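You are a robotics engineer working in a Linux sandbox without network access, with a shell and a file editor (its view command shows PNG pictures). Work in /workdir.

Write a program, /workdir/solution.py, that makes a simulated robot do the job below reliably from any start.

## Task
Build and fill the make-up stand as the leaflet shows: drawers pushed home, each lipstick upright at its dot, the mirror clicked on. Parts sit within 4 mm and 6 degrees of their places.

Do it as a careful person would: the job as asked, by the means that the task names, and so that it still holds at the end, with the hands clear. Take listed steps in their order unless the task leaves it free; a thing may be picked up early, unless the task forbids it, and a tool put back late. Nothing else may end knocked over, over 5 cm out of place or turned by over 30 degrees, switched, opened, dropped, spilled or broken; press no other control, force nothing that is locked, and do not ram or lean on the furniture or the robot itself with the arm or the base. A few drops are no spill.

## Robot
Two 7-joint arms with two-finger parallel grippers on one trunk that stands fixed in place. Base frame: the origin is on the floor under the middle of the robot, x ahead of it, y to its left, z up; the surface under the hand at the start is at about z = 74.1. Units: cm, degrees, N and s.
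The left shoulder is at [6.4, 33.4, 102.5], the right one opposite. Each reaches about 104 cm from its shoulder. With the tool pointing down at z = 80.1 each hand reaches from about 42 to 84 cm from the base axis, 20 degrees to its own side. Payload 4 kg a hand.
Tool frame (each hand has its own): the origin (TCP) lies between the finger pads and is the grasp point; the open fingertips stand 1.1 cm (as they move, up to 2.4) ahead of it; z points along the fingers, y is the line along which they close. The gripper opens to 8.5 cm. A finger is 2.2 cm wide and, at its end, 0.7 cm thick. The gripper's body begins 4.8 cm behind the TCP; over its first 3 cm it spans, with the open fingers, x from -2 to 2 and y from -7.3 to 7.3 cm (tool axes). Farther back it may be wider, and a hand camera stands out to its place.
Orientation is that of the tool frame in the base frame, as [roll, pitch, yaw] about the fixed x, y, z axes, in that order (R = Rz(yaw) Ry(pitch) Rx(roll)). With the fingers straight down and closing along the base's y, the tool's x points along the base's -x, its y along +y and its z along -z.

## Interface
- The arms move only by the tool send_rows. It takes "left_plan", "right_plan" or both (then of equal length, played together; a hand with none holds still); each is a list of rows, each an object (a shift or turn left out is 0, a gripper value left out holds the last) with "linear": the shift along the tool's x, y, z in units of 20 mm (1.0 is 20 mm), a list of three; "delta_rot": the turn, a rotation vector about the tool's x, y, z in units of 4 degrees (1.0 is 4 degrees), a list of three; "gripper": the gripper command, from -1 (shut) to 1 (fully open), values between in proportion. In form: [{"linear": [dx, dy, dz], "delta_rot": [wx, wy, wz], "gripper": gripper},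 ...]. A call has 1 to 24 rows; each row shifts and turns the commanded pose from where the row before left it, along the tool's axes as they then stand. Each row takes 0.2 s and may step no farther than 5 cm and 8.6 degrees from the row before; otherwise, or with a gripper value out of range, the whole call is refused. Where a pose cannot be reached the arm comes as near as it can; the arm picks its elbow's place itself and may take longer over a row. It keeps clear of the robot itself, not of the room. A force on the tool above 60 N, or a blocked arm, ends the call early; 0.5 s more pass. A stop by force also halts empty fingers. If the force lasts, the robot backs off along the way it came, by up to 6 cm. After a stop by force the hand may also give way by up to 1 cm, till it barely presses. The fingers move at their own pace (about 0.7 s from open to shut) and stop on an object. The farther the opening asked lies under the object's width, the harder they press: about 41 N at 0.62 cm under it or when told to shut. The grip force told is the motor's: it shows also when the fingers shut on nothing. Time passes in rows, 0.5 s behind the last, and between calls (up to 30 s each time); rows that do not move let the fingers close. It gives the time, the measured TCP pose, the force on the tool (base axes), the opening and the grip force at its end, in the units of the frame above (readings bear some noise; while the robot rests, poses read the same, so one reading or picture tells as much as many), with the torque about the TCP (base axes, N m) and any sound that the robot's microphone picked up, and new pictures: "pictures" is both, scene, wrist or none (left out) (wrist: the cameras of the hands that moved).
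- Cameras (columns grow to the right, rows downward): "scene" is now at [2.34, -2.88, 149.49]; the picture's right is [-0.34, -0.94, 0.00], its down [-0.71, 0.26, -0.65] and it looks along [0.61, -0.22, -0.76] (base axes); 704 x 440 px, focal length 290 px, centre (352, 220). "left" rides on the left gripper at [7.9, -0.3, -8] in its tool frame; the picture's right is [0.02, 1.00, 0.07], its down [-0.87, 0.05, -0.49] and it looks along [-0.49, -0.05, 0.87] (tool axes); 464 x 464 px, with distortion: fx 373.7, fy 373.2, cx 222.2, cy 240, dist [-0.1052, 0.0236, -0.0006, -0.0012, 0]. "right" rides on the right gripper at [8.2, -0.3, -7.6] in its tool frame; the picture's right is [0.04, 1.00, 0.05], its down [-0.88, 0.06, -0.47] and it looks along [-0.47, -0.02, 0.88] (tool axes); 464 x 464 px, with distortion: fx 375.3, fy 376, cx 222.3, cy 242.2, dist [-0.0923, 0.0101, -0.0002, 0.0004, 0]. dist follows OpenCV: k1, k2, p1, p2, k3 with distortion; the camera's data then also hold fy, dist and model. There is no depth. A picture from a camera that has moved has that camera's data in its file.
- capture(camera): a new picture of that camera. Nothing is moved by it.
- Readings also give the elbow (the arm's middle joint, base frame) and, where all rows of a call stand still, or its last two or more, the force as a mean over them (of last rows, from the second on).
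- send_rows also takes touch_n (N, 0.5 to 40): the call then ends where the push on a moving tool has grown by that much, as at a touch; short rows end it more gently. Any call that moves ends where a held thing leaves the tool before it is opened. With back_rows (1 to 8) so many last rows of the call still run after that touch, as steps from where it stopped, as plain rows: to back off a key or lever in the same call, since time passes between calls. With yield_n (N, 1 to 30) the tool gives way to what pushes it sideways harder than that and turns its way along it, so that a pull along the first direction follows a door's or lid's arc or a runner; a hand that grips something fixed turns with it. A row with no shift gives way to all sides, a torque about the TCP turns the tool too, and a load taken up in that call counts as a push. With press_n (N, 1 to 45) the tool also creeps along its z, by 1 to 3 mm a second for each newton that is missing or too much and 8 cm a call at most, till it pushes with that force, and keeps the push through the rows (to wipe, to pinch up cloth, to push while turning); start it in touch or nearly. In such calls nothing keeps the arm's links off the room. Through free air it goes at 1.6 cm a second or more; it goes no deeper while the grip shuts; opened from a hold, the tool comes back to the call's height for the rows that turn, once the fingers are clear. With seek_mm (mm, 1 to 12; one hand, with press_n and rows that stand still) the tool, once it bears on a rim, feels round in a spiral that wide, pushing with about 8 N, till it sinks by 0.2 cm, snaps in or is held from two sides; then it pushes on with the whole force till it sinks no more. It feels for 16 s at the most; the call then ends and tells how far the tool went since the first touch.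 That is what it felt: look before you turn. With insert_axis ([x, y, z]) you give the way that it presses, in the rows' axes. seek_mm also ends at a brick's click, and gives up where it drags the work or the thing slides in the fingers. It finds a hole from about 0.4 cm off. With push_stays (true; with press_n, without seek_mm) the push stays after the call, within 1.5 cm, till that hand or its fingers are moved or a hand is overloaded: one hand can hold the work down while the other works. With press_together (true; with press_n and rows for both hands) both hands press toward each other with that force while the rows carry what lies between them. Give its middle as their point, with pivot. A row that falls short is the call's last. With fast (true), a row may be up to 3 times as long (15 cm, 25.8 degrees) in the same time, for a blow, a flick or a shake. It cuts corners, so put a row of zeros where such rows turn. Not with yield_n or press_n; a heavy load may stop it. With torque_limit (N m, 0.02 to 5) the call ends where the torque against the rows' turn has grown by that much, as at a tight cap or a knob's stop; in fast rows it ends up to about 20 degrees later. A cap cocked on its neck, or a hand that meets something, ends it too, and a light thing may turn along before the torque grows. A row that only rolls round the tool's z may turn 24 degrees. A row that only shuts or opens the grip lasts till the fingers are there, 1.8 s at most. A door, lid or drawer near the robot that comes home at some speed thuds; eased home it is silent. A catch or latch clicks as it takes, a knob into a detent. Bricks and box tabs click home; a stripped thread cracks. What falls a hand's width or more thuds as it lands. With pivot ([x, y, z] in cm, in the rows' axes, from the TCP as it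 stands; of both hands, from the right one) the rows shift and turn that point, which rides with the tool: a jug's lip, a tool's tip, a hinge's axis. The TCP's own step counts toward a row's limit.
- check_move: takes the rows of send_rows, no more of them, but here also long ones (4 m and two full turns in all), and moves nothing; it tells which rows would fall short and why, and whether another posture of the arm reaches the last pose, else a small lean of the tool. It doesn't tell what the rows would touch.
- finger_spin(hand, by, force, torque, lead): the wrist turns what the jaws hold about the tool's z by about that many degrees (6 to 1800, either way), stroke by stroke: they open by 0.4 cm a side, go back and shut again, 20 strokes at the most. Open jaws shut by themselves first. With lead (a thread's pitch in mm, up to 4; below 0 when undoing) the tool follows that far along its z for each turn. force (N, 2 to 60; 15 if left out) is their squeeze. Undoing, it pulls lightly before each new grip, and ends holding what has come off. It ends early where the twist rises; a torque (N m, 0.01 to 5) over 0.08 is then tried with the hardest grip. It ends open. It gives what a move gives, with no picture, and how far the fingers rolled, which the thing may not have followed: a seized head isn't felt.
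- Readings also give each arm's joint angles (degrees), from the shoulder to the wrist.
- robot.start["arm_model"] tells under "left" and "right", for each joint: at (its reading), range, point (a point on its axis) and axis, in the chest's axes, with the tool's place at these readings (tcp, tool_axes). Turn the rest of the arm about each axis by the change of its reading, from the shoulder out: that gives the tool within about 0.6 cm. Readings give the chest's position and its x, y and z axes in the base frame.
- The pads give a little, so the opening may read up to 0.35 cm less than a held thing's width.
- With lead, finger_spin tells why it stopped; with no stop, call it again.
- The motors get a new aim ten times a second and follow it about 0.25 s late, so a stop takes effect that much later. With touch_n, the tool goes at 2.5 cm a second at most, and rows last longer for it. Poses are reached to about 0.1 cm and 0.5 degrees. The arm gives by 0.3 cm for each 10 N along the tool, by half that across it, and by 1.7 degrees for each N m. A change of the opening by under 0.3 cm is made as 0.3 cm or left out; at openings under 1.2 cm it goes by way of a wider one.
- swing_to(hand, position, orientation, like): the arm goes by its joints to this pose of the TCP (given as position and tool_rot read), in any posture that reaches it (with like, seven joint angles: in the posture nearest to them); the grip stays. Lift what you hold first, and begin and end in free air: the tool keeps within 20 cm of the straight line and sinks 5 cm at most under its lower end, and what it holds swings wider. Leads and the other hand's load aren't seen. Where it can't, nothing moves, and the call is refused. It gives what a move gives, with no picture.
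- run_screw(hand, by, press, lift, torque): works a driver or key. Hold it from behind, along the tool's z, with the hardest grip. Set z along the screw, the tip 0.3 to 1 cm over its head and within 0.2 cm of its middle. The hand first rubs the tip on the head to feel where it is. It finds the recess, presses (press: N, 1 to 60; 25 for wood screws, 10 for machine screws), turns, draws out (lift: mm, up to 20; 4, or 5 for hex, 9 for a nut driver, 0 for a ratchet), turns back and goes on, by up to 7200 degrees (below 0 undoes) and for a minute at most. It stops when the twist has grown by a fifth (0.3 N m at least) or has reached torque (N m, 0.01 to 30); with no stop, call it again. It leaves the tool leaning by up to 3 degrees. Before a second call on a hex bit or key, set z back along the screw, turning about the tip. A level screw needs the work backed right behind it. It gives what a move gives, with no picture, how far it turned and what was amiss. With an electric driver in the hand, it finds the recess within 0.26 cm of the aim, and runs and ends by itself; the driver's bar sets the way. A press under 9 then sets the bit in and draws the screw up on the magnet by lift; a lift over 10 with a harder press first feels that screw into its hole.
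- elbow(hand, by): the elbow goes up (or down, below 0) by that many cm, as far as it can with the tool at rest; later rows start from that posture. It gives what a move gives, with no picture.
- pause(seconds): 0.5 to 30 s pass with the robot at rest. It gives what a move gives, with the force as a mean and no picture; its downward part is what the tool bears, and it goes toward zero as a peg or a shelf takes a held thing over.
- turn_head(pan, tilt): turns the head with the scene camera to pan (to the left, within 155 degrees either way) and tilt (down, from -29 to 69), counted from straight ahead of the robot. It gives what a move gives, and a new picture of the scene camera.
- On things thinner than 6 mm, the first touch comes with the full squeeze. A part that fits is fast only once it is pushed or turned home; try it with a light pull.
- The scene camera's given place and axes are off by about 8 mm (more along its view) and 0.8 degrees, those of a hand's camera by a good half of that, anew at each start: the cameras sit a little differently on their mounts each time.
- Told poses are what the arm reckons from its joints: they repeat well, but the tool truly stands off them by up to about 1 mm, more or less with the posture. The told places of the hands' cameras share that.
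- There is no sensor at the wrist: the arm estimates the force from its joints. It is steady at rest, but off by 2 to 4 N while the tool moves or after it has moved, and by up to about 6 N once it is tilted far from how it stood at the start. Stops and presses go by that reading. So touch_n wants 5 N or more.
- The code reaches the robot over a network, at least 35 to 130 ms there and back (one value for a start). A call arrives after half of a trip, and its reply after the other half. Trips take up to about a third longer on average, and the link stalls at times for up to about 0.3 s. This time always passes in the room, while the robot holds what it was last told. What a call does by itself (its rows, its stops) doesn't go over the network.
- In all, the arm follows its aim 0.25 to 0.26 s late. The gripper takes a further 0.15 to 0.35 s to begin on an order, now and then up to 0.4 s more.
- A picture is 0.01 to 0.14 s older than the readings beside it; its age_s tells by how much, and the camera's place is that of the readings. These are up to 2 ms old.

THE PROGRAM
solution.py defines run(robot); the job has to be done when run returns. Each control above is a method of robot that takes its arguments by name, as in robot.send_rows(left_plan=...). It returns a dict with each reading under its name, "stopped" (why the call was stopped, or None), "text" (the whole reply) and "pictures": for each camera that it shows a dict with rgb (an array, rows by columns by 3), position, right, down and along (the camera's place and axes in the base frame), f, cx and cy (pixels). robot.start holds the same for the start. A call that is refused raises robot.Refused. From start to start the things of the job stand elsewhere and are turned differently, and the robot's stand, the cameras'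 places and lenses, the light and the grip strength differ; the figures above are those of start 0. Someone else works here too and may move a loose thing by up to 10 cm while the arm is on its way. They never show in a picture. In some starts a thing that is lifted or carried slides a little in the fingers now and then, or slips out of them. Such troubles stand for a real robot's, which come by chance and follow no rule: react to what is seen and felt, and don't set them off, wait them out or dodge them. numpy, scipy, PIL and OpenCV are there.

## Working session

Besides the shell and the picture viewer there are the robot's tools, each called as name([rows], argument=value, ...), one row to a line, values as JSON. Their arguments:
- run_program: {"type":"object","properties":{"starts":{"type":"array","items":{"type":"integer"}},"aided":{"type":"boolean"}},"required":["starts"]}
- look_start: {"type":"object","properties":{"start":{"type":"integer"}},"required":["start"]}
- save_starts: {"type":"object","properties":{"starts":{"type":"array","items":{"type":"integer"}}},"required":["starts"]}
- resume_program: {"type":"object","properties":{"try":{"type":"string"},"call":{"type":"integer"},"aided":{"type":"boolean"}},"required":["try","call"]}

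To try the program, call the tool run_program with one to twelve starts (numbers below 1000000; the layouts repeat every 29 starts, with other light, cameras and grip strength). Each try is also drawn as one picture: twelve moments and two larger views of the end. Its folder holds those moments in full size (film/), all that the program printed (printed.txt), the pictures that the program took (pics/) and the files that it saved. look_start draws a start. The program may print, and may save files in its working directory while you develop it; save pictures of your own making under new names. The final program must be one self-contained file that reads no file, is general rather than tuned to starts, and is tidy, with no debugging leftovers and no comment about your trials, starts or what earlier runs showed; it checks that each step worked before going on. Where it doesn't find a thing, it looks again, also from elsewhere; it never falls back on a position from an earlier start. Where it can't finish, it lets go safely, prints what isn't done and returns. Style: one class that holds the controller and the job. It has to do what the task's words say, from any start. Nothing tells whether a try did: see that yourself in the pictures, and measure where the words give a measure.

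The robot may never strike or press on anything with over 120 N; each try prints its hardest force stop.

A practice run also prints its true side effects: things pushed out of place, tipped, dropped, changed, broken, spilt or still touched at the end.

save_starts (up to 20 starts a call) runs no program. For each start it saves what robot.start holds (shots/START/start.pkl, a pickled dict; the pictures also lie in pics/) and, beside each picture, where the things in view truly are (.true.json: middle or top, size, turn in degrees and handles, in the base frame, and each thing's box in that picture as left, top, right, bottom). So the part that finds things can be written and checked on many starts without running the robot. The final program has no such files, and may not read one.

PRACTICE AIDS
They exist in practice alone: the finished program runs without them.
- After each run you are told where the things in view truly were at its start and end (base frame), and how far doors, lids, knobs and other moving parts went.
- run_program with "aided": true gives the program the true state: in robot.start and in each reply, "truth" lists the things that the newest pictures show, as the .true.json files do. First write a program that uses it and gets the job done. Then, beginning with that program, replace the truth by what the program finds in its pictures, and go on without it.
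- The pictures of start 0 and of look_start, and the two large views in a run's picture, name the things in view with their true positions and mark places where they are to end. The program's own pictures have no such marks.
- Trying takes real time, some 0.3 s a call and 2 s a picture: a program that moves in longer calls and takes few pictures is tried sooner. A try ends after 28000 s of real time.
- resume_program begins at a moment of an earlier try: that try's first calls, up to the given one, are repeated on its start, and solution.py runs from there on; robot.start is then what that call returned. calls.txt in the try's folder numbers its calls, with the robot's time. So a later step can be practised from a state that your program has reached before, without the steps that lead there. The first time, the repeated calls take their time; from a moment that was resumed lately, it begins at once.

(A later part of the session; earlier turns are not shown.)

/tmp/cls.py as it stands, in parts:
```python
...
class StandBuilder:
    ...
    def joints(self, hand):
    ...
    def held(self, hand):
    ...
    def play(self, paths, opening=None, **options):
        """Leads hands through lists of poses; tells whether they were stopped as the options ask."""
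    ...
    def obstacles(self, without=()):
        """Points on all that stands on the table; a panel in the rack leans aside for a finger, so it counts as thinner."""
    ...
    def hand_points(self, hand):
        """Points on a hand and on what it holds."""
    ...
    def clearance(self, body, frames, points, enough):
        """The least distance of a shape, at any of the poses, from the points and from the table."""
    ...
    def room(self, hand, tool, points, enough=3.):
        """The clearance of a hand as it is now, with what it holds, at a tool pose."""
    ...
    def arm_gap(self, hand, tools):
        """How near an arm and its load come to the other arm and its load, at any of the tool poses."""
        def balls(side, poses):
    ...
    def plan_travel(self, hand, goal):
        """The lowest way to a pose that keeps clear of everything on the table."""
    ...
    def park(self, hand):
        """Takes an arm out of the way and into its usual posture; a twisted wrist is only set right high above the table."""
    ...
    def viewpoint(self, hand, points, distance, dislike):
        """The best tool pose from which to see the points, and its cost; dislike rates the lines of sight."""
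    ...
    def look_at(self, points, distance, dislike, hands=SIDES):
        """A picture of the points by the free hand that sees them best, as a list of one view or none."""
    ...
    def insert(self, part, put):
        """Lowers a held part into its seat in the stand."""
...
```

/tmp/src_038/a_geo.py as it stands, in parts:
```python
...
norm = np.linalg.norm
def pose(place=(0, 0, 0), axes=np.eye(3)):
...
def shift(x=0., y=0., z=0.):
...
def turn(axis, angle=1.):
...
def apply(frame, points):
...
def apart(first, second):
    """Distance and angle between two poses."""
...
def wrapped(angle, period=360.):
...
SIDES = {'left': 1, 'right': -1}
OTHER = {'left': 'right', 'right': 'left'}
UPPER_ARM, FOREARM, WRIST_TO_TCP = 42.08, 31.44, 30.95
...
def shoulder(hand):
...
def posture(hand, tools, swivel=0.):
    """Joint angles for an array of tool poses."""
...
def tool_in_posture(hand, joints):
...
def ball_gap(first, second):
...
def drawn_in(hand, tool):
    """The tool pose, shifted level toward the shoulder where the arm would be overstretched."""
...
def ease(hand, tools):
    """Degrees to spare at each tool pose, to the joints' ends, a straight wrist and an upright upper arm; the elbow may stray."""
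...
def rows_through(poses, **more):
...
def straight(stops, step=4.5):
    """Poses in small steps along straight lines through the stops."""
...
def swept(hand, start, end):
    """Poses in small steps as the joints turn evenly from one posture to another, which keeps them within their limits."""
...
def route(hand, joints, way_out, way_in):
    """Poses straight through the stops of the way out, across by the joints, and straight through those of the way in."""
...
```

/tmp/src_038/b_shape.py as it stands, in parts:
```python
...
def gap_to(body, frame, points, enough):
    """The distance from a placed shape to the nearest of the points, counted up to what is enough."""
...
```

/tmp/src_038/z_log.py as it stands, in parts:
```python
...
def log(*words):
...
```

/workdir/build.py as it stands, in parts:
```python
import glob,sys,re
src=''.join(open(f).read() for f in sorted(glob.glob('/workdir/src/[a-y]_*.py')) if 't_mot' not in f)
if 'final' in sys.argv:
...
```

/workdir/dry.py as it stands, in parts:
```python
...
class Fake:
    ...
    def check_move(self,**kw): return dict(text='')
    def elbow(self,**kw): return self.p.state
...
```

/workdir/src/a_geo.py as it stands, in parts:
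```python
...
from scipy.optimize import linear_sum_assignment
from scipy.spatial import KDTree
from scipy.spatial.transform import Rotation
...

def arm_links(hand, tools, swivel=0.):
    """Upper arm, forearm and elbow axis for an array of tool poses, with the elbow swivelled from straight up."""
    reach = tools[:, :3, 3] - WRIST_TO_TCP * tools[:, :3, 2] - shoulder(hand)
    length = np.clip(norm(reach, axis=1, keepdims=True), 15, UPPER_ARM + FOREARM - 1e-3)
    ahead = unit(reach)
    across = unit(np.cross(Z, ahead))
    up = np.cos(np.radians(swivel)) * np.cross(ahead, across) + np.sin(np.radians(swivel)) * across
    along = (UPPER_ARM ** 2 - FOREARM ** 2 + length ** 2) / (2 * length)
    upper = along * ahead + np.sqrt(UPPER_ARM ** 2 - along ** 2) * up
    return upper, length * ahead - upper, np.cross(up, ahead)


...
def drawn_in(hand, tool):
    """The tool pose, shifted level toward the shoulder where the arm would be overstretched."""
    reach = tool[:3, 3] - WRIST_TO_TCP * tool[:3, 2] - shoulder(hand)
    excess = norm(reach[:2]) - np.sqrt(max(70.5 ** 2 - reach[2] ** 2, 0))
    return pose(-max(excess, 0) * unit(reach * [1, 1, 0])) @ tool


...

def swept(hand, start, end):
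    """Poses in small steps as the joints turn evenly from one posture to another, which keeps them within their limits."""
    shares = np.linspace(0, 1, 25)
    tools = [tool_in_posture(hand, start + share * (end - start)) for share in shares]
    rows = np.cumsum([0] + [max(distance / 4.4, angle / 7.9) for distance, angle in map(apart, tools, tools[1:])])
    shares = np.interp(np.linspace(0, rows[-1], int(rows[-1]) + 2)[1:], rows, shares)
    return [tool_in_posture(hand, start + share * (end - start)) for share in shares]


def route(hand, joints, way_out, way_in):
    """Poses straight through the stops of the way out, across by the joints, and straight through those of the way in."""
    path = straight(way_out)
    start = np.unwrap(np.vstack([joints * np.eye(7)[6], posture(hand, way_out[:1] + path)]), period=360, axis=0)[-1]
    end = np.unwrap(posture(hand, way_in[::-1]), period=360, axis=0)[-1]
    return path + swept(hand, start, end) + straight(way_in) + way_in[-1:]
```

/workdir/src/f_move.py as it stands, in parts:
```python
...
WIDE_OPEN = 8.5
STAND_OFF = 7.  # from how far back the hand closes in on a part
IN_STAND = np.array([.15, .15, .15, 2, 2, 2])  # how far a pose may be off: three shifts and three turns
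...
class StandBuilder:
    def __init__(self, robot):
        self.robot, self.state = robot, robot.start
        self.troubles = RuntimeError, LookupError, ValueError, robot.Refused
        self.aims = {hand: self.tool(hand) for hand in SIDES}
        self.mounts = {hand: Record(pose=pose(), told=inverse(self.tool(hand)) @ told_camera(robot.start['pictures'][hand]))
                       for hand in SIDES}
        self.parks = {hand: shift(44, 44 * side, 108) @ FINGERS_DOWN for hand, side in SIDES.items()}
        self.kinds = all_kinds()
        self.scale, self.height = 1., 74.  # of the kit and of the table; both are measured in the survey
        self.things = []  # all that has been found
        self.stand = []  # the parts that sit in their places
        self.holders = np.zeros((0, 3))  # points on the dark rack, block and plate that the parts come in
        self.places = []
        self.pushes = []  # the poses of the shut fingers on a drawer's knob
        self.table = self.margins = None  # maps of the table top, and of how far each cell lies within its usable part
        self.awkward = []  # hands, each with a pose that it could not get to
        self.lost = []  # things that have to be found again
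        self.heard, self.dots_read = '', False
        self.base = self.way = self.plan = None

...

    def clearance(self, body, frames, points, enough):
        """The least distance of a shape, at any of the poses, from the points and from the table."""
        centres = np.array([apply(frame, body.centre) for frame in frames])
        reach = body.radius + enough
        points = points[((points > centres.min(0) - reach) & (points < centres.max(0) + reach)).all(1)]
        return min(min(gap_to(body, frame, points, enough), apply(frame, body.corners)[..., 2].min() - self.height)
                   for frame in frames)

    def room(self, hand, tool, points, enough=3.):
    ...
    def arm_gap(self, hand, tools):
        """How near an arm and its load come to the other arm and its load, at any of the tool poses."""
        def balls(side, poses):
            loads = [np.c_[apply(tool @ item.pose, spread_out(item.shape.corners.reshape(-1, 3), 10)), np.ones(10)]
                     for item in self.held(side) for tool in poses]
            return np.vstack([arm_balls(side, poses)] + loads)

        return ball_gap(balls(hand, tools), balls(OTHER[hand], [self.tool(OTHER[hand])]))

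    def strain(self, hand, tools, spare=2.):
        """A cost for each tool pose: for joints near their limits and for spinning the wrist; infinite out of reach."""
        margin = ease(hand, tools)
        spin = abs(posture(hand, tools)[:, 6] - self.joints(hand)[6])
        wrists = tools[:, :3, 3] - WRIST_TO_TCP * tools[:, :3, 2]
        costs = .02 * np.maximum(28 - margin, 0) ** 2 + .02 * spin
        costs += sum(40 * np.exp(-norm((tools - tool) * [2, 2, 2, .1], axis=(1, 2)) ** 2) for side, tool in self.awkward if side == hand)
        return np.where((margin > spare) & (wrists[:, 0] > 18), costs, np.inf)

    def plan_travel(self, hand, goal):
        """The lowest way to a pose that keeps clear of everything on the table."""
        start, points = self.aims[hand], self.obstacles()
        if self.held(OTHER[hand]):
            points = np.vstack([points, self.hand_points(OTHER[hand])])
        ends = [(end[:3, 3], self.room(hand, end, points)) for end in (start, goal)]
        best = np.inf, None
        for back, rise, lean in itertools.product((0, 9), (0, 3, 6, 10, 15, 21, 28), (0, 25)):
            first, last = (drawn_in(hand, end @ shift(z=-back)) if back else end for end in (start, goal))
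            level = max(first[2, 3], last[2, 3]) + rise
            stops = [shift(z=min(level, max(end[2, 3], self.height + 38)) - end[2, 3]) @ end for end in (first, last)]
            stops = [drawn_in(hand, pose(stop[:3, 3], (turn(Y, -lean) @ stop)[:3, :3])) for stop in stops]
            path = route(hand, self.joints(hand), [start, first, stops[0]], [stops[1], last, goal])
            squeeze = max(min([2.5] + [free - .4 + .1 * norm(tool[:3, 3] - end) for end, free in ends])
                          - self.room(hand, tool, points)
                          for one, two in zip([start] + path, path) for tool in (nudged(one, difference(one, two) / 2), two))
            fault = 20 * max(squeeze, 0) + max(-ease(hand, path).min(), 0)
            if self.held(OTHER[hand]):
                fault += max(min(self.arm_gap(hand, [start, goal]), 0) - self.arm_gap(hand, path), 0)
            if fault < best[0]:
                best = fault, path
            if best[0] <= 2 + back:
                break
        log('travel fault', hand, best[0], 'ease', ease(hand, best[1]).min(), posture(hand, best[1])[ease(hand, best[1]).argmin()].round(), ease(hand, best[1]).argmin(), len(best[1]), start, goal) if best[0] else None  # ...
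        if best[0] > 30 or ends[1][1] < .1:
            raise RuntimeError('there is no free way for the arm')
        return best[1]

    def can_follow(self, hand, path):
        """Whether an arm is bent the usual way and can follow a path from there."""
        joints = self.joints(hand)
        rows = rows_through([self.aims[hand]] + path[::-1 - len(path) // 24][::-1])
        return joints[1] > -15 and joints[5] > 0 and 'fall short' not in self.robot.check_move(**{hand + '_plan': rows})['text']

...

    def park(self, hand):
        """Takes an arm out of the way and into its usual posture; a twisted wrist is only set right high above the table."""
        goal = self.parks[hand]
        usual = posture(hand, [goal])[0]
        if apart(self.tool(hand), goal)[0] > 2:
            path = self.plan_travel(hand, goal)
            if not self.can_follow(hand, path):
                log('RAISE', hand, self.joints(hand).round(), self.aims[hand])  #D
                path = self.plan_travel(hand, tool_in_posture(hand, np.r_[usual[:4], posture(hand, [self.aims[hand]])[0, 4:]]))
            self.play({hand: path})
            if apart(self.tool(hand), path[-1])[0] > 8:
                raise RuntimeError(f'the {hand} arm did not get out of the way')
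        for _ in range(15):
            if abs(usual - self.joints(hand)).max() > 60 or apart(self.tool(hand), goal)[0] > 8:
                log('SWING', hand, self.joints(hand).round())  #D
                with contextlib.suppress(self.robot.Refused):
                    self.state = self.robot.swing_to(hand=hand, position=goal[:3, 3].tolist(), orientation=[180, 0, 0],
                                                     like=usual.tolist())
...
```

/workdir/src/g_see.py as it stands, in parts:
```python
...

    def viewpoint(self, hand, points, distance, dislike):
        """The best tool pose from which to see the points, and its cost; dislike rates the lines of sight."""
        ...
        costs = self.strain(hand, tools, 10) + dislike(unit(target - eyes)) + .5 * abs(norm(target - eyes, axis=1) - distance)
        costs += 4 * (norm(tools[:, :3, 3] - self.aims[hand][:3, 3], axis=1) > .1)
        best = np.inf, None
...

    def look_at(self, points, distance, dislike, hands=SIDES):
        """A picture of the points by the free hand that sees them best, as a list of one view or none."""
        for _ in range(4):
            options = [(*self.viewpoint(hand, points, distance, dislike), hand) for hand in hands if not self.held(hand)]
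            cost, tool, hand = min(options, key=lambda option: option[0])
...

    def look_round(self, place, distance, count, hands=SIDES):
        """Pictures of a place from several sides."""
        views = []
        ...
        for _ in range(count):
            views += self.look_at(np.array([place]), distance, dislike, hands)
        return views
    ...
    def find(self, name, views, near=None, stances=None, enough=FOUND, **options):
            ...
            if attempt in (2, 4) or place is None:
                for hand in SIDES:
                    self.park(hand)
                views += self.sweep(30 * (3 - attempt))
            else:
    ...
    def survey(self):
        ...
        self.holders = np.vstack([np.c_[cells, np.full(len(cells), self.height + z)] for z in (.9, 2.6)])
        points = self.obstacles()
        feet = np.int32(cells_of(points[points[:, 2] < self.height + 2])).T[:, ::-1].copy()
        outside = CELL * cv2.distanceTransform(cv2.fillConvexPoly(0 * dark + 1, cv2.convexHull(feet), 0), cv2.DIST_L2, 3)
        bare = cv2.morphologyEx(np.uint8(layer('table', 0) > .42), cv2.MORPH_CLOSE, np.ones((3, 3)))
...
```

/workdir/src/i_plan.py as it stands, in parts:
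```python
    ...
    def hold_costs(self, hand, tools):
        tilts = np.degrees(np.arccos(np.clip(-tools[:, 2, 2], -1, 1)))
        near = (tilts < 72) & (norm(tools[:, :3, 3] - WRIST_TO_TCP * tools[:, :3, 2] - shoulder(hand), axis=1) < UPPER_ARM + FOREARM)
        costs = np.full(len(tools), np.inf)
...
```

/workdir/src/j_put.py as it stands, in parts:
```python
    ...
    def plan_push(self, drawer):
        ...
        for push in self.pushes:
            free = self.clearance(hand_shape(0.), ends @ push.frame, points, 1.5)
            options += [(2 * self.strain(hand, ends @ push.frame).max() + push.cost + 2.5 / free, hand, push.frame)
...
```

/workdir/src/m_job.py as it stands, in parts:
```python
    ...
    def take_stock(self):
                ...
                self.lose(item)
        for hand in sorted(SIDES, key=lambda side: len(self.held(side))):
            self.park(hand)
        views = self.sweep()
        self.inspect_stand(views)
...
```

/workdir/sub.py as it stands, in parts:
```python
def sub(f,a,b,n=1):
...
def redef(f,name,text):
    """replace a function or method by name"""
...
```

```bash
cd /workdir && cat > /tmp/e2.py <<'E'
import sys; sys.path.insert(0,'/workdir')
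from sub import *
sub('a','from scipy.spatial import KDTree','from scipy.spatial import ConvexHull, KDTree')
sub('a','''def arm_links(hand''','''def wrists(tools):
    return np.asarray(tools)[..., :3, :] @ [0, 0, -WRIST_TO_TCP, 1]


def arm_links(hand''')
sub('a','reach = tools[:, :3, 3] - WRIST_TO_TCP * tools[:, :3, 2] - shoulder(hand)','reach = wrists(tools) - shoulder(hand)')
sub('a','reach = tool[:3, 3] - WRIST_TO_TCP * tool[:3, 2] - shoulder(hand)','reach = wrists(tool) - shoulder(hand)')
sub('i','norm(tools[:, :3, 3] - WRIST_TO_TCP * tools[:, :3, 2] - shoulder(hand), axis=1)','norm(wrists(tools) - shoulder(hand), axis=1)')
redef('a','swept','''def swept(hand, start, end):
    """Poses in small steps as the joints turn evenly from one posture to another, which keeps them within their limits.
    The wrist stays well bent while the forearm rolls, so that it doesn't flip."""
    def tool_at(share):
        return tool_in_posture(hand, start + share * (end - start) + np.sin(np.pi * share) * bend)

    bend = np.eye(7)[5] * max(55 - (start[5] + end[5]) / 2, 0) * min(abs(end[4] - start[4]) / 90, 1)
    shares = np.linspace(0, 1, 25)
    tools = list(map(tool_at, shares))
    rows = np.cumsum([0] + [max(distance / 4.4, angle / 7.9) for distance, angle in map(apart, tools, tools[1:])])
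    return list(map(tool_at, np.interp(np.linspace(0, rows[-1], int(rows[-1]) + 2)[1:], rows, shares)))
''')
redef('a','route','''def route(hand, joints, way_out, way_in):
    """Poses straight through the stops of the way out, across by the joints, and straight through those of the way in."""
    def postures(tools):
        usual = posture(hand, tools)
        return usual if joints[5] > 0 else wrapped(usual * [1, 1, 1, 1, 1, -1, 1] + 180 * rolls)

    path, rolls = straight(way_out), np.array([0, 0, 0, 0, 1, 0, 1])
    start = np.unwrap(np.vstack([joints * rolls, postures(way_out[:1] + path)]), period=360, axis=0)[-1]
    end = np.unwrap(postures(way_in[::-1]), period=360, axis=0)[-1]
    return path + swept(hand, start, end) + straight(way_in)
''')
sub('f','''        self.awkward = []''','''        self.bounds = np.zeros((1, 3))  # the edges of the area that the robot and the job take up
        self.awkward = []''')
redef('f','clearance','''    def clearance(self, body, frames, points, enough):
        """The least distance of a shape, at any of the poses, from the points and from the table.
        Until all parts are found, they may stand anywhere on it."""
        centres = np.array([apply(frame, body.centre) for frame in frames])
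        reach, floor = body.radius + enough, self.height + TALLEST * (not self.stand)
        points = points[((points > centres.min(0) - reach) & (points < centres.max(0) + reach)).all(1)]
        return min(min(gap_to(body, frame, points, enough), apply(frame, body.corners)[..., 2].min() - floor) for frame in frames)
''')
sub('f','''STAND_OFF = 7.''','''TALLEST = 13.  # of the parts
STAND_OFF = 7.''')
sub('f','''        """How near an arm and its load come to the other arm and its load, at any of the tool poses."""''',
'''        """How near an arm and its load come to the other arm and its load, or to crossing it, at any of the tool poses."""''')
sub('f','''        return ball_gap(balls(hand, tools), balls(OTHER[hand], [self.tool(OTHER[hand])]))
''','''        other = self.tool(OTHER[hand])
        return min(ball_gap(balls(hand, tools), balls(OTHER[hand], [other])), *SIDES[hand] * (wrists(tools) - wrists(other))[:, 1])

    def overreach(self, tools):
        """How far each tool pose takes hand or wrist out to where there may be a wall or, low down, somebody's things."""
        points = np.array([np.asarray(tools)[:, :3, 3], wrists(tools)])
        beyond = (points[..., :2] @ self.bounds[:, :2].T + self.bounds[:, 2]).max(2)
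        return (beyond - np.interp(points[..., 2] - self.height, (22, 30), (3, 10))).max(0, initial=0)
''')
sub('f','''        wrists = tools[:, :3, 3] - WRIST_TO_TCP * tools[:, :3, 2]
        costs = .02 * np.maximum(28 - margin, 0) ** 2 + .02 * spin
''','''        costs = .02 * np.maximum(28 - margin, 0) ** 2 + .02 * spin + .25 * self.overreach(tools) ** 2
''')
sub('f','(wrists[:, 0] > 18)','(wrists(tools)[:, 0] > 18)')
sub('f','for joints near their limits and for spinning the wrist; infinite out of reach','for joints near their limits, a spinning wrist and overreach; infinite out of reach')
redef('f','plan_travel','''    def plan_travel(self, hand, goal, shunning, feasible=lambda path: True):
        """The lowest feasible way to a pose that keeps clear of everything on the table and, if shunning, of the other arm."""
        start, points, best = self.aims[hand], self.obstacles(), (30, None)
        if shunning:
            points = np.vstack([points, self.hand_points(OTHER[hand])])
        ends = [(end[:3, 3], self.room(hand, end, points)) for end in (start, goal)]
        climbs = (0, .5, 1) if self.held(hand) else (1,)  # the share of the height that is gained at once
        for back, rise, lean, climb in itertools.product((0, 9), (0, 3, 6, 10, 15, 21, 28), (0, 25), climbs):
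            first, last = (drawn_in(hand, end @ shift(z=-back)) if back else end for end in (start, goal))
            level = min(max(first[2, 3], last[2, 3]) + rise, self.height + 38)
            stops = [shift(z=share * max(level - end[2, 3], 0)) @ end for end, share in ((first, climb), (last, 1))]
            stops = [drawn_in(hand, pose(stop[:3, 3], (turn(Y, -lean) @ stop)[:3, :3])) for stop in stops]
            path = route(hand, self.joints(hand), [start, first, stops[0]], [stops[1], last, goal]) + [goal]
            fault = drawbacks = max(-ease(hand, path).min(), 0) + max(self.overreach(path).max() - self.overreach([start, goal]).max(), 0)
            if shunning:
                fault = drawbacks = drawbacks + max(min(self.arm_gap(hand, [start, goal]), 0) - self.arm_gap(hand, path), 0)
            for tool in straight([start] + path, 2.3):
                if fault < best[0]:
                    wanted = min([2.5] + [free - .4 + .1 * norm(tool[:3, 3] - end) for end, free in ends])
                    fault = max(fault, drawbacks + 20 * (wanted - self.room(hand, tool, points)))
            if fault < best[0] and feasible(path):
                best = fault, path
            if best[0] <= 2 + back:
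                break
        log('travel fault', hand, best[0], *(['ease', ease(hand, best[1]).min(), posture(hand, best[1])[ease(hand, best[1]).argmin()].round(), ease(hand, best[1]).argmin(), len(best[1]), 'over', self.overreach(best[1]).max()] if best[1] else []), start, goal) if best[0] > 2 else None  #D
        if not best[1] or ends[1][1] < .1:
            raise RuntimeError(f'there is no free way for the {hand} arm')
        return best[1]
''')
redef('f','can_follow','')
redef('f','park','''    def park(self, hand):
        """Takes an arm out of the way."""
        if apart(self.tool(hand), self.parks[hand])[0] > 2:
            self.travel(hand, self.parks[hand], yielding=True)

    def park_both(self):
        hands = sorted(SIDES, key=lambda side: len(self.held(side)))
        with contextlib.suppress(RuntimeError):  # the other arm may have to go first
            self.park(hands[0])
        for hand in hands[::-1]:
            self.park(hand)
''')
redef('f','travel','''    def cross(self, hand, goal, later, yielding):
        """Takes a hand to a pose stretch by stretch, with the elbow kept up, as the plan supposes."""
        def feasible(poses):
            rows = rows_through([self.aims[hand]] + poses[::-1 - len(poses) // 24][::-1])
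            return 'fall short' not in self.robot.check_move(**{hand + '_plan': rows})['text']

        shunning, flipped = yielding or self.held(OTHER[hand]), self.joints(hand)[5] < 0
        path = self.plan_travel(hand, goal, shunning)
        if not shunning and self.arm_gap(hand, path + list(later)) < 5:
            self.park(OTHER[hand])
        if not feasible(path):
            log('TANGLED', hand, self.joints(hand), goal)  #D
            if not shunning:
                self.park(OTHER[hand])
            path = self.plan_travel(hand, goal, shunning, feasible)
        for stretch in np.array_split(np.array(path), 1 + len(path) // 12):
            self.play({hand: [*stretch, stretch[-1]]})
            distance, angle = apart(self.tool(hand), stretch[-1])
            if not flipped and abs(posture(hand, stretch)[-1] - self.joints(hand))[3:].max() > 30:
                log('ELBOW', hand, self.joints(hand).round(), posture(hand, stretch)[-1].round())  #D
                self.state = self.robot.elbow(hand=hand, by=20)
            if distance > .8 or angle > 2.5 or self.joints(hand)[5] < 0 and not flipped:
                log('ASTRAY', hand, distance, angle, self.joints(hand).round(), goal)  #D
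                raise RuntimeError(f'the {hand} arm did not follow its way')
        if distance > .25:
            self.aims[hand] = self.tool(hand)

    def travel(self, hand, goal, later=(), yielding=False):
        """Moves through free air; unless this arm is yielding, the other makes way for it and for the poses that come later."""
        if self.joints(hand)[5] < 0:  # a flipped wrist is bent back high above the table
            log('UNFLIP', hand, self.joints(hand).round())  #D
            self.cross(hand, tool_in_posture(hand, np.r_[0, 10, 0, 110, self.joints(hand)[4:] * [1, 0, 1] - 30 * Y]), (), yielding)
            self.play({hand: swept(hand, self.joints(hand), np.r_[self.joints(hand)[:5], 35, self.joints(hand)[6]])})
        self.awkward.append((hand, goal))  # until the hand is there
        self.cross(hand, goal, later, yielding)
        self.awkward.pop()
''')
sub('m','''        for hand in sorted(SIDES, key=lambda side: len(self.held(side))):
            self.park(hand)
''','''        self.park_both()
''')
sub('g','''                for hand in SIDES:
                    self.park(hand)
''','''                self.park_both()
''')
sub('g','''        points = self.obstacles()
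        feet =''','''        points = self.obstacles()
        self.bounds = ConvexHull(np.vstack([points] + [(shoulder(hand), self.parks[hand][:3, 3]) for hand in SIDES])[:, :2]).equations
        feet =''')
sub('g','def viewpoint(self, hand, points, distance, dislike):','def viewpoint(self, hand, points, distance, dislike, headroom):')
sub('g','''        costs += 4 * (norm(tools''','''        costs += 5 * np.maximum(self.height + headroom - tools[:, 2, 3], 0)
        costs += 4 * (norm(tools''')
sub('g','def look_at(self, points, distance, dislike, hands=SIDES):','def look_at(self, points, distance, dislike, hands=SIDES, headroom=0.):')
sub('g','self.viewpoint(hand, points, distance, dislike), hand)','self.viewpoint(hand, points, distance, dislike, headroom), hand)')
sub('g','''        """Pictures of a place from several sides."""''','''        """Pictures of a place from several sides, from above whatever may have come to stand there."""''')
sub('g','self.look_at(np.array([place]), distance, dislike, hands)','self.look_at(np.array([place]), distance, dislike, hands, TALLEST + 2)')
sub('dry.py',"    err=''\n","    p.bounds=ConvexHull(np.vstack([p.obstacles()]+[(shoulder(h),p.parks[h][:3,3]) for h in SIDES])[:,:2]).equations\n    err=''\n")
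E
python /tmp/e2.py && python build.py && sed -n 44,79p dev.py; ls w | head -50 | tr '\n' ' '
```

```text
2303 lines
def world(run):
    R=Replay(run); p=StandBuilder(R); p.__dict__.update(pickle.load(open(glob.glob(f'/workdir/runs/{run}*/world.pkl')[0],'rb'))); return p
def old_world(i):
    import vt
    D=vt.survey(i,'010' if i in (9,25) else '011'); p=StandBuilder(Record(start=D[0])); p.__dict__.update(pickle.load(open(f'/workdir/w/{i}.pkl','rb'))); V=[]
    for s in D[1:]:
        p.state=s; p.robot.capture=lambda camera: p.state; V+=[p.picture(h) for h in SIDES]
    return p,V
def crops(p,V,t,centre=None,half=None,n=8,size=200,draw=True):
    """zoomed crops of a thing in the views that show it"""
    c=apply(placed(t,V[0]),t.shape.centre if centre is None else centre); half=half or t.shape.radius*1.1; out=[]
    for v in sorted(V,key=lambda v:norm(v.told[:3,3]-c)):
        if t.hand: c=apply(placed(t,v),t.shape.centre if centre is None else centre)
        C=camera_of(v,t)
        if inside(v,project(v,C,c)) and visible(v,c[None],[])[0] or t.hand:
            u=project(v,C,c); r=half*v.focal[0]/norm(C[:3,3]-c); k=size/2/r
            M=np.array([[k,0,size/2-k*u[0]],[0,k,size/2-k*u[1]]]); im=cv2.warpAffine(np.uint8(255*(v.rgb[:,:,::-1]/255)**.8),M,(size,size),flags=cv2.INTER_CUBIC)
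            for s in sightings([v],[t],p.things) if draw else ():
                match(s,1.)
                for q,o,w in zip(s.pixels,s.offsets,s.strength): cv2.circle(im,tuple(np.rint((M@np.r_[q,1])*8).astype(int).tolist()),8,(0,255,0) if abs(o)<1.2 and w>.4 else (0,0,255),-1,cv2.LINE_AA,3)
            out.append(im)
    return (out+[np.zeros((size,size,3),np.uint8)]*n)[:n]
def offline(i,run):
    p=StandBuilder(Replay(run)); p.__dict__.update(pickle.load(open(f'/workdir/w/{i}.pkl','rb'))); return p,tape_views(p,run,60)
def ready(f):
    """a builder from a saved world, with the present kinds, as after the survey"""
    d=pickle.load(open(f,'rb')); p=StandBuilder.__new__(StandBuilder); p.__dict__.update(d); s=p.scale; p.kinds=all_kinds(); p.scale=1.; p.resize(s)
    p.things=[t for t in p.things if t]
    for t in p.things: t.shape=p.kinds[t.name].shape
    p.holders=p.holders[KDTree([item.pose[:2, 3] for item in p.things if p.kinds[item.name].stance[2, 3]]).query(p.holders[:,:2])[0] < 6]
    p.stand=[]; p.pushes=[]; p.awkward=[]; p.way=p.plan=None; p.lost=[]; p.heard=''; p.dots_read=False
    for t in p.things: t.stays=False; t.place=None
    if 'margins' not in d:
        patch=cv2.fillConvexPoly(0*p.table,cv2.convexHull(np.int32(cells_of(p.obstacles(p.loose('leaflet')))).T[:,::-1].copy()),1); p.margins=CELL*cv2.distanceTransform(patch|p.table&cv2.dilate(patch,np.ones((70,70))),cv2.DIST_L2,3)
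    p.size_grips(); p.stand=[p.base]; p.places=[]; p.lay_out_places(); p.settled=False; return p
def draw_plan(p,way=(),k=3.2):
0.pkl 1.pkl 10.pkl 11.pkl 12.pkl 13.pkl 14.pkl 15.pkl 16.pkl 18.pkl 2.pkl 20.pkl 21.pkl 24.pkl 25.pkl 26.pkl 3.pkl 4.pkl 5.pkl 6.pkl 7.pkl 8.pkl 9.pkl dry0.txt dry1.txt dry10.txt dry11.txt dry12.txt dry13.txt dry14.txt dry15.txt dry16.txt dry18.txt dry2.txt dry20.txt dry21.txt dry24.txt dry25.txt dry26.txt dry3.txt dry4.txt dry5.txt dry6.txt dry7.txt dry8.txt dry9.txt fail12.pkl fail14.pkl fail2.pkl fail20.pkl 
```

```bash
cd /workdir && ls && wc -l src/*.py && cat drops.txt && python build.py && wc -l solution.py
```

```text
amp.txt
ba.py
ba2.pkl
ba2.py
ba3.py
ba4.py
build.py
col.py
dev.py
dims.py
drops.txt
dry.py
e1.py
e2.py
exp.txt
extra.py
jt.py
lg.sh
lib0.py
mis.sh
mont.py
p0.py
pics
runs
s1.pkl
shots
solution.py
src
start0
stats.py
sub.py
t1.py
t2.py
t_dr.py
t_find.py
t_flat.py
t_hole.py
tape.py
tr.py
v
vt.py
w
   207 src/a_geo.py
   153 src/b_shape.py
   171 src/c_parts.py
   217 src/d_edge.py
   157 src/e_find.py
   214 src/f_move.py
   219 src/g_see.py
    70 src/h_hold.py
   121 src/i_plan.py
   229 src/j_put.py
   155 src/k_room.py
   289 src/m_job.py
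    28 src/t_mot.py
    86 src/z_log.py
  2316 total
{}
2303 lines
2303 solution.py
```

```bash
cd /workdir && cat src/f_move.py
```

```text
# ---------------------------------------------------------------- the controller and the job

ATTEMPTS = 4  # at each step
WIDE_OPEN = 8.5
TALLEST = 13.  # of the parts
STAND_OFF = 7.  # from how far back the hand closes in on a part
IN_STAND = np.array([.15, .15, .15, 2, 2, 2])  # how far a pose may be off: three shifts and three turns
ARM_ERROR = np.array([.06, .06, .06, .1, .1, .1])
HANDOVER = 22.  # what passing a part from hand to hand costs, against strained joints and tight gaps
DRAWN_OUT, ON_LEDGE, AT_MOUTH = 14.4, 13.2, 12.1  # how far from home a drawer is clear of the base, the deck and the uprights
RELEASES = (3., 5.)  # how far from home a drawer may be let go
FOUND = .43  # edge support times colour match from which a thing counts as seen
SURE = .5  # edge support from which a measurement counts
GAZES = np.array([turn(Z, bearing) @ turn(X, -90 - dip) @ turn(Z, roll)  # ways for a camera to face
                  for bearing in range(0, 360, 20) for dip in (25, 40, 57, 75) for roll in range(0, 360, 30)])


class StandBuilder:
    def __init__(self, robot):
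        self.robot, self.state = robot, robot.start
        self.troubles = RuntimeError, LookupError, ValueError, robot.Refused
        self.aims = {hand: self.tool(hand) for hand in SIDES}
        self.mounts = {hand: Record(pose=pose(), told=inverse(self.tool(hand)) @ told_camera(robot.start['pictures'][hand]))
                       for hand in SIDES}
        self.parks = {hand: shift(44, 44 * side, 108) @ FINGERS_DOWN for hand, side in SIDES.items()}
        self.kinds = all_kinds()
        self.scale, self.height = 1., 74.  # of the kit and of the table; both are measured in the survey
        self.things = []  # all that has been found
        self.stand = []  # the parts that sit in their places
        self.holders = np.zeros((0, 3))  # points on the dark rack, block and plate that the parts come in
        self.places = []
        self.pushes = []  # the poses of the shut fingers on a drawer's knob
        self.table = self.margins = None  # maps of the table top, and of how far each cell lies within its usable part
        self.bounds = np.zeros((1, 3))  # the edges of the area that the robot and the job take up
        self.awkward = []  # hands, each with a pose that it could not get to
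        self.lost = []  # things that have to be found again
        self.heard, self.dots_read = '', False
        self.base = self.way = self.plan = None

    # ------------------------------------------------------------ moving

    def tool(self, hand):
        axes = Rotation.from_euler('xyz', self.state[hand + '_tool_rot'], degrees=True).as_matrix()
        return pose(self.state[hand + '_position'], axes)

    def opening(self, hand):
        return self.state[hand + '_opening']

    def joints(self, hand):
        return np.array(self.state[hand + '_joint angles'])

    def held(self, hand):
        return [item for item in self.things if item.hand == hand]

    def where(self, item):
        return self.tool(item.hand) @ item.pose if item.hand else item.pose

    def play(self, paths, opening=None, **options):
        """Leads hands through lists of poses; tells whether they were stopped as the options ask."""
        count, plans = max(map(len, paths.values())), {}
        grip = {} if opening is None else {'gripper': float(np.clip(2 * opening / WIDE_OPEN - 1, -1, 1))}
        for hand, path in paths.items():
            path = [self.aims[hand]] + path + path[-1:] * (count - len(path))
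            plans[hand + '_plan'], self.aims[hand] = rows_through(path, **grip), path[-1]
        for first in range(0, count, 24):
            self.state = self.robot.send_rows(**{key: rows[first:first + 24] for key, rows in plans.items()}, **options)
            self.heard += str(self.state.get('heard', ''))
            if self.state['stopped'] or any(apart(path[:first + 24][-1], self.tool(hand))[0] > 4 for hand, path in paths.items()):
                break
        log_play(self, paths, opening, options)  #D
        for hand in paths:
            distance, angle = apart(self.aims[hand], self.tool(hand))
            if self.state['stopped'] or 'press_n' in options or distance > .6 or angle > 2.5:
                self.aims[hand] = self.tool(hand)
        if self.state['stopped'] and (not options or 'left the tool' in self.state['stopped']):
            raise RuntimeError(self.state['stopped'].split(';')[0])
        return bool(self.state['stopped'])

    def move(self, hand, *stops, step=2., **options):
        """Short straight moves that end at rest."""
        return self.play({hand: straight([self.aims[hand], *stops], step) + [stops[-1]]}, **options)

    def set_opening(self, hand, opening):
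        self.play({hand: [self.aims[hand]] * 2}, opening)

    def obstacles(self, without=()):
        """Points on all that stands on the table; a panel in the rack leans aside for a finger, so it counts as thinner."""
        clouds = [self.holders]
        for item in excluding(self.things, without):
            give = .25 * (item.name in ('upright', 'back panel')) * len(excluding([item], self.stand))
            clouds += [] if item.hand else [apply(item.pose, item.shape.skin - item.shape.normals * [give, give, 0])]
        return np.vstack(clouds)

    def hand_points(self, hand):
        """Points on a hand and on what it holds."""
        return np.vstack([apply(self.tool(hand), hand_shape(round(self.opening(hand), 1), True).skin)]
                         + [apply(self.where(item), item.shape.skin) for item in self.held(hand)])

    def clearance(self, body, frames, points, enough):
        """The least distance of a shape, at any of the poses, from the points and from the table.
        Until all parts are found, they may stand anywhere on it."""
        centres = np.array([apply(frame, body.centre) for frame in frames])
        reach, floor = body.radius + enough, self.height + TALLEST * (not self.stand)
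        points = points[((points > centres.min(0) - reach) & (points < centres.max(0) + reach)).all(1)]
        return min(min(gap_to(body, frame, points, enough), apply(frame, body.corners)[..., 2].min() - floor) for frame in frames)

    def room(self, hand, tool, points, enough=3.):
        """The clearance of a hand as it is now, with what it holds, at a tool pose."""
        load = [(hand_shape(round(self.opening(hand), 1)), tool)] + [(item.shape, tool @ item.pose) for item in self.held(hand)]
        return min(self.clearance(body, [frame], points, enough) for body, frame in load)

    def arm_gap(self, hand, tools):
        """How near an arm and its load come to the other arm and its load, or to crossing it, at any of the tool poses."""
        def balls(side, poses):
            loads = [np.c_[apply(tool @ item.pose, spread_out(item.shape.corners.reshape(-1, 3), 10)), np.ones(10)]
                     for item in self.held(side) for tool in poses]
            return np.vstack([arm_balls(side, poses)] + loads)

        other = self.tool(OTHER[hand])
        return min(ball_gap(balls(hand, tools), balls(OTHER[hand], [other])), *SIDES[hand] * (wrists(tools) - wrists(other))[:, 1])

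    def overreach(self, tools):
        """How far each tool pose takes hand or wrist out to where there may be a wall or, low down, somebody's things."""
        points = np.array([np.asarray(tools)[:, :3, 3], wrists(tools)])
        beyond = (points[..., :2] @ self.bounds[:, :2].T + self.bounds[:, 2]).max(2)
        return (beyond - np.interp(points[..., 2] - self.height, (22, 30), (3, 10))).max(0, initial=0)

    def strain(self, hand, tools, spare=2.):
        """A cost for each tool pose: for joints near their limits, a spinning wrist and overreach; infinite out of reach."""
        margin = ease(hand, tools)
        spin = abs(posture(hand, tools)[:, 6] - self.joints(hand)[6])
        costs = .02 * np.maximum(28 - margin, 0) ** 2 + .02 * spin + .25 * self.overreach(tools) ** 2
        costs += sum(40 * np.exp(-norm((tools - tool) * [2, 2, 2, .1], axis=(1, 2)) ** 2) for side, tool in self.awkward if side == hand)
        return np.where((margin > spare) & (wrists(tools)[:, 0] > 18), costs, np.inf)

    def plan_travel(self, hand, goal, shunning, feasible=lambda path: True):
        """The lowest feasible way to a pose that keeps clear of everything on the table and, if shunning, of the other arm."""
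        start, points, best = self.aims[hand], self.obstacles(), (30, None)
        if shunning:
            points = np.vstack([points, self.hand_points(OTHER[hand])])
        ends = [(end[:3, 3], self.room(hand, end, points)) for end in (start, goal)]
        climbs = (0, .5, 1) if self.held(hand) else (1,)  # the share of the height that is gained at once
        for back, rise, lean, climb in itertools.product((0, 9), (0, 3, 6, 10, 15, 21, 28), (0, 25), climbs):
            first, last = (drawn_in(hand, end @ shift(z=-back)) if back else end for end in (start, goal))
            level = min(max(first[2, 3], last[2, 3]) + rise, self.height + 38)
            stops = [shift(z=share * max(level - end[2, 3], 0)) @ end for end, share in ((first, climb), (last, 1))]
            stops = [drawn_in(hand, pose(stop[:3, 3], (turn(Y, -lean) @ stop)[:3, :3])) for stop in stops]
            path = route(hand, self.joints(hand), [start, first, stops[0]], [stops[1], last, goal]) + [goal]
            fault = drawbacks = max(-ease(hand, path).min(), 0) + max(self.overreach(path).max() - self.overreach([start, goal]).max(), 0)
            if shunning:
                fault = drawbacks = drawbacks + max(min(self.arm_gap(hand, [start, goal]), 0) - self.arm_gap(hand, path), 0)
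            for tool in straight([start] + path, 2.3):
                if fault < best[0]:
                    wanted = min([2.5] + [free - .4 + .1 * norm(tool[:3, 3] - end) for end, free in ends])
                    fault = max(fault, drawbacks + 20 * (wanted - self.room(hand, tool, points)))
            if fault < best[0] and feasible(path):
                best = fault, path
            if best[0] <= 2 + back:
                break
        log('travel fault', hand, best[0], *(['ease', ease(hand, best[1]).min(), posture(hand, best[1])[ease(hand, best[1]).argmin()].round(), ease(hand, best[1]).argmin(), len(best[1]), 'over', self.overreach(best[1]).max()] if best[1] else []), start, goal) if best[0] > 2 else None  #D
        if not best[1] or ends[1][1] < .1:
            raise RuntimeError(f'there is no free way for the {hand} arm')
        return best[1]

    def cross(self, hand, goal, later, yielding):
        """Takes a hand to a pose stretch by stretch, with the elbow kept up, as the plan supposes."""
        def feasible(poses):
            rows = rows_through([self.aims[hand]] + poses[::-1 - len(poses) // 24][::-1])
            return 'fall short' not in self.robot.check_move(**{hand + '_plan': rows})['text']

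        shunning, flipped = yielding or self.held(OTHER[hand]), self.joints(hand)[5] < 0
        path = self.plan_travel(hand, goal, shunning)
        if not shunning and self.arm_gap(hand, path + list(later)) < 5:
            self.park(OTHER[hand])
        if not feasible(path):
            log('TANGLED', hand, self.joints(hand), goal)  #D
            if not shunning:
                self.park(OTHER[hand])
            path = self.plan_travel(hand, goal, shunning, feasible)
        for stretch in np.array_split(np.array(path), 1 + len(path) // 12):
            self.play({hand: [*stretch, stretch[-1]]})
            distance, angle = apart(self.tool(hand), stretch[-1])
            if not flipped and abs(posture(hand, stretch)[-1] - self.joints(hand))[3:].max() > 30:
                log('ELBOW', hand, self.joints(hand).round(), posture(hand, stretch)[-1].round())  #D
                self.state = self.robot.elbow(hand=hand, by=20)
            if distance > .8 or angle > 2.5 or self.joints(hand)[5] < 0 and not flipped:
                log('ASTRAY', hand, distance, angle, self.joints(hand).round(), goal)  #D
                raise RuntimeError(f'the {hand} arm did not follow its way')
        if distance > .25:
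            self.aims[hand] = self.tool(hand)

    def travel(self, hand, goal, later=(), yielding=False):
        """Moves through free air; unless this arm is yielding, the other makes way for it and for the poses that come later."""
        if self.joints(hand)[5] < 0:  # a flipped wrist is bent back high above the table
            log('UNFLIP', hand, self.joints(hand).round())  #D
            self.cross(hand, tool_in_posture(hand, np.r_[0, 10, 0, 110, self.joints(hand)[4:] * [1, 0, 1] - 30 * Y]), (), yielding)
            self.play({hand: swept(hand, self.joints(hand), np.r_[self.joints(hand)[:5], 35, self.joints(hand)[6]])})
        self.awkward.append((hand, goal))  # until the hand is there
        self.cross(hand, goal, later, yielding)
        self.awkward.pop()

    def park(self, hand):
        """Takes an arm out of the way."""
        if apart(self.tool(hand), self.parks[hand])[0] > 2:
            self.travel(hand, self.parks[hand], yielding=True)

    def park_both(self):
        hands = sorted(SIDES, key=lambda side: len(self.held(side)))
        with contextlib.suppress(RuntimeError):  # the other arm may have to go first
            self.park(hands[0])
        for hand in hands[::-1]:
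            self.park(hand)
```

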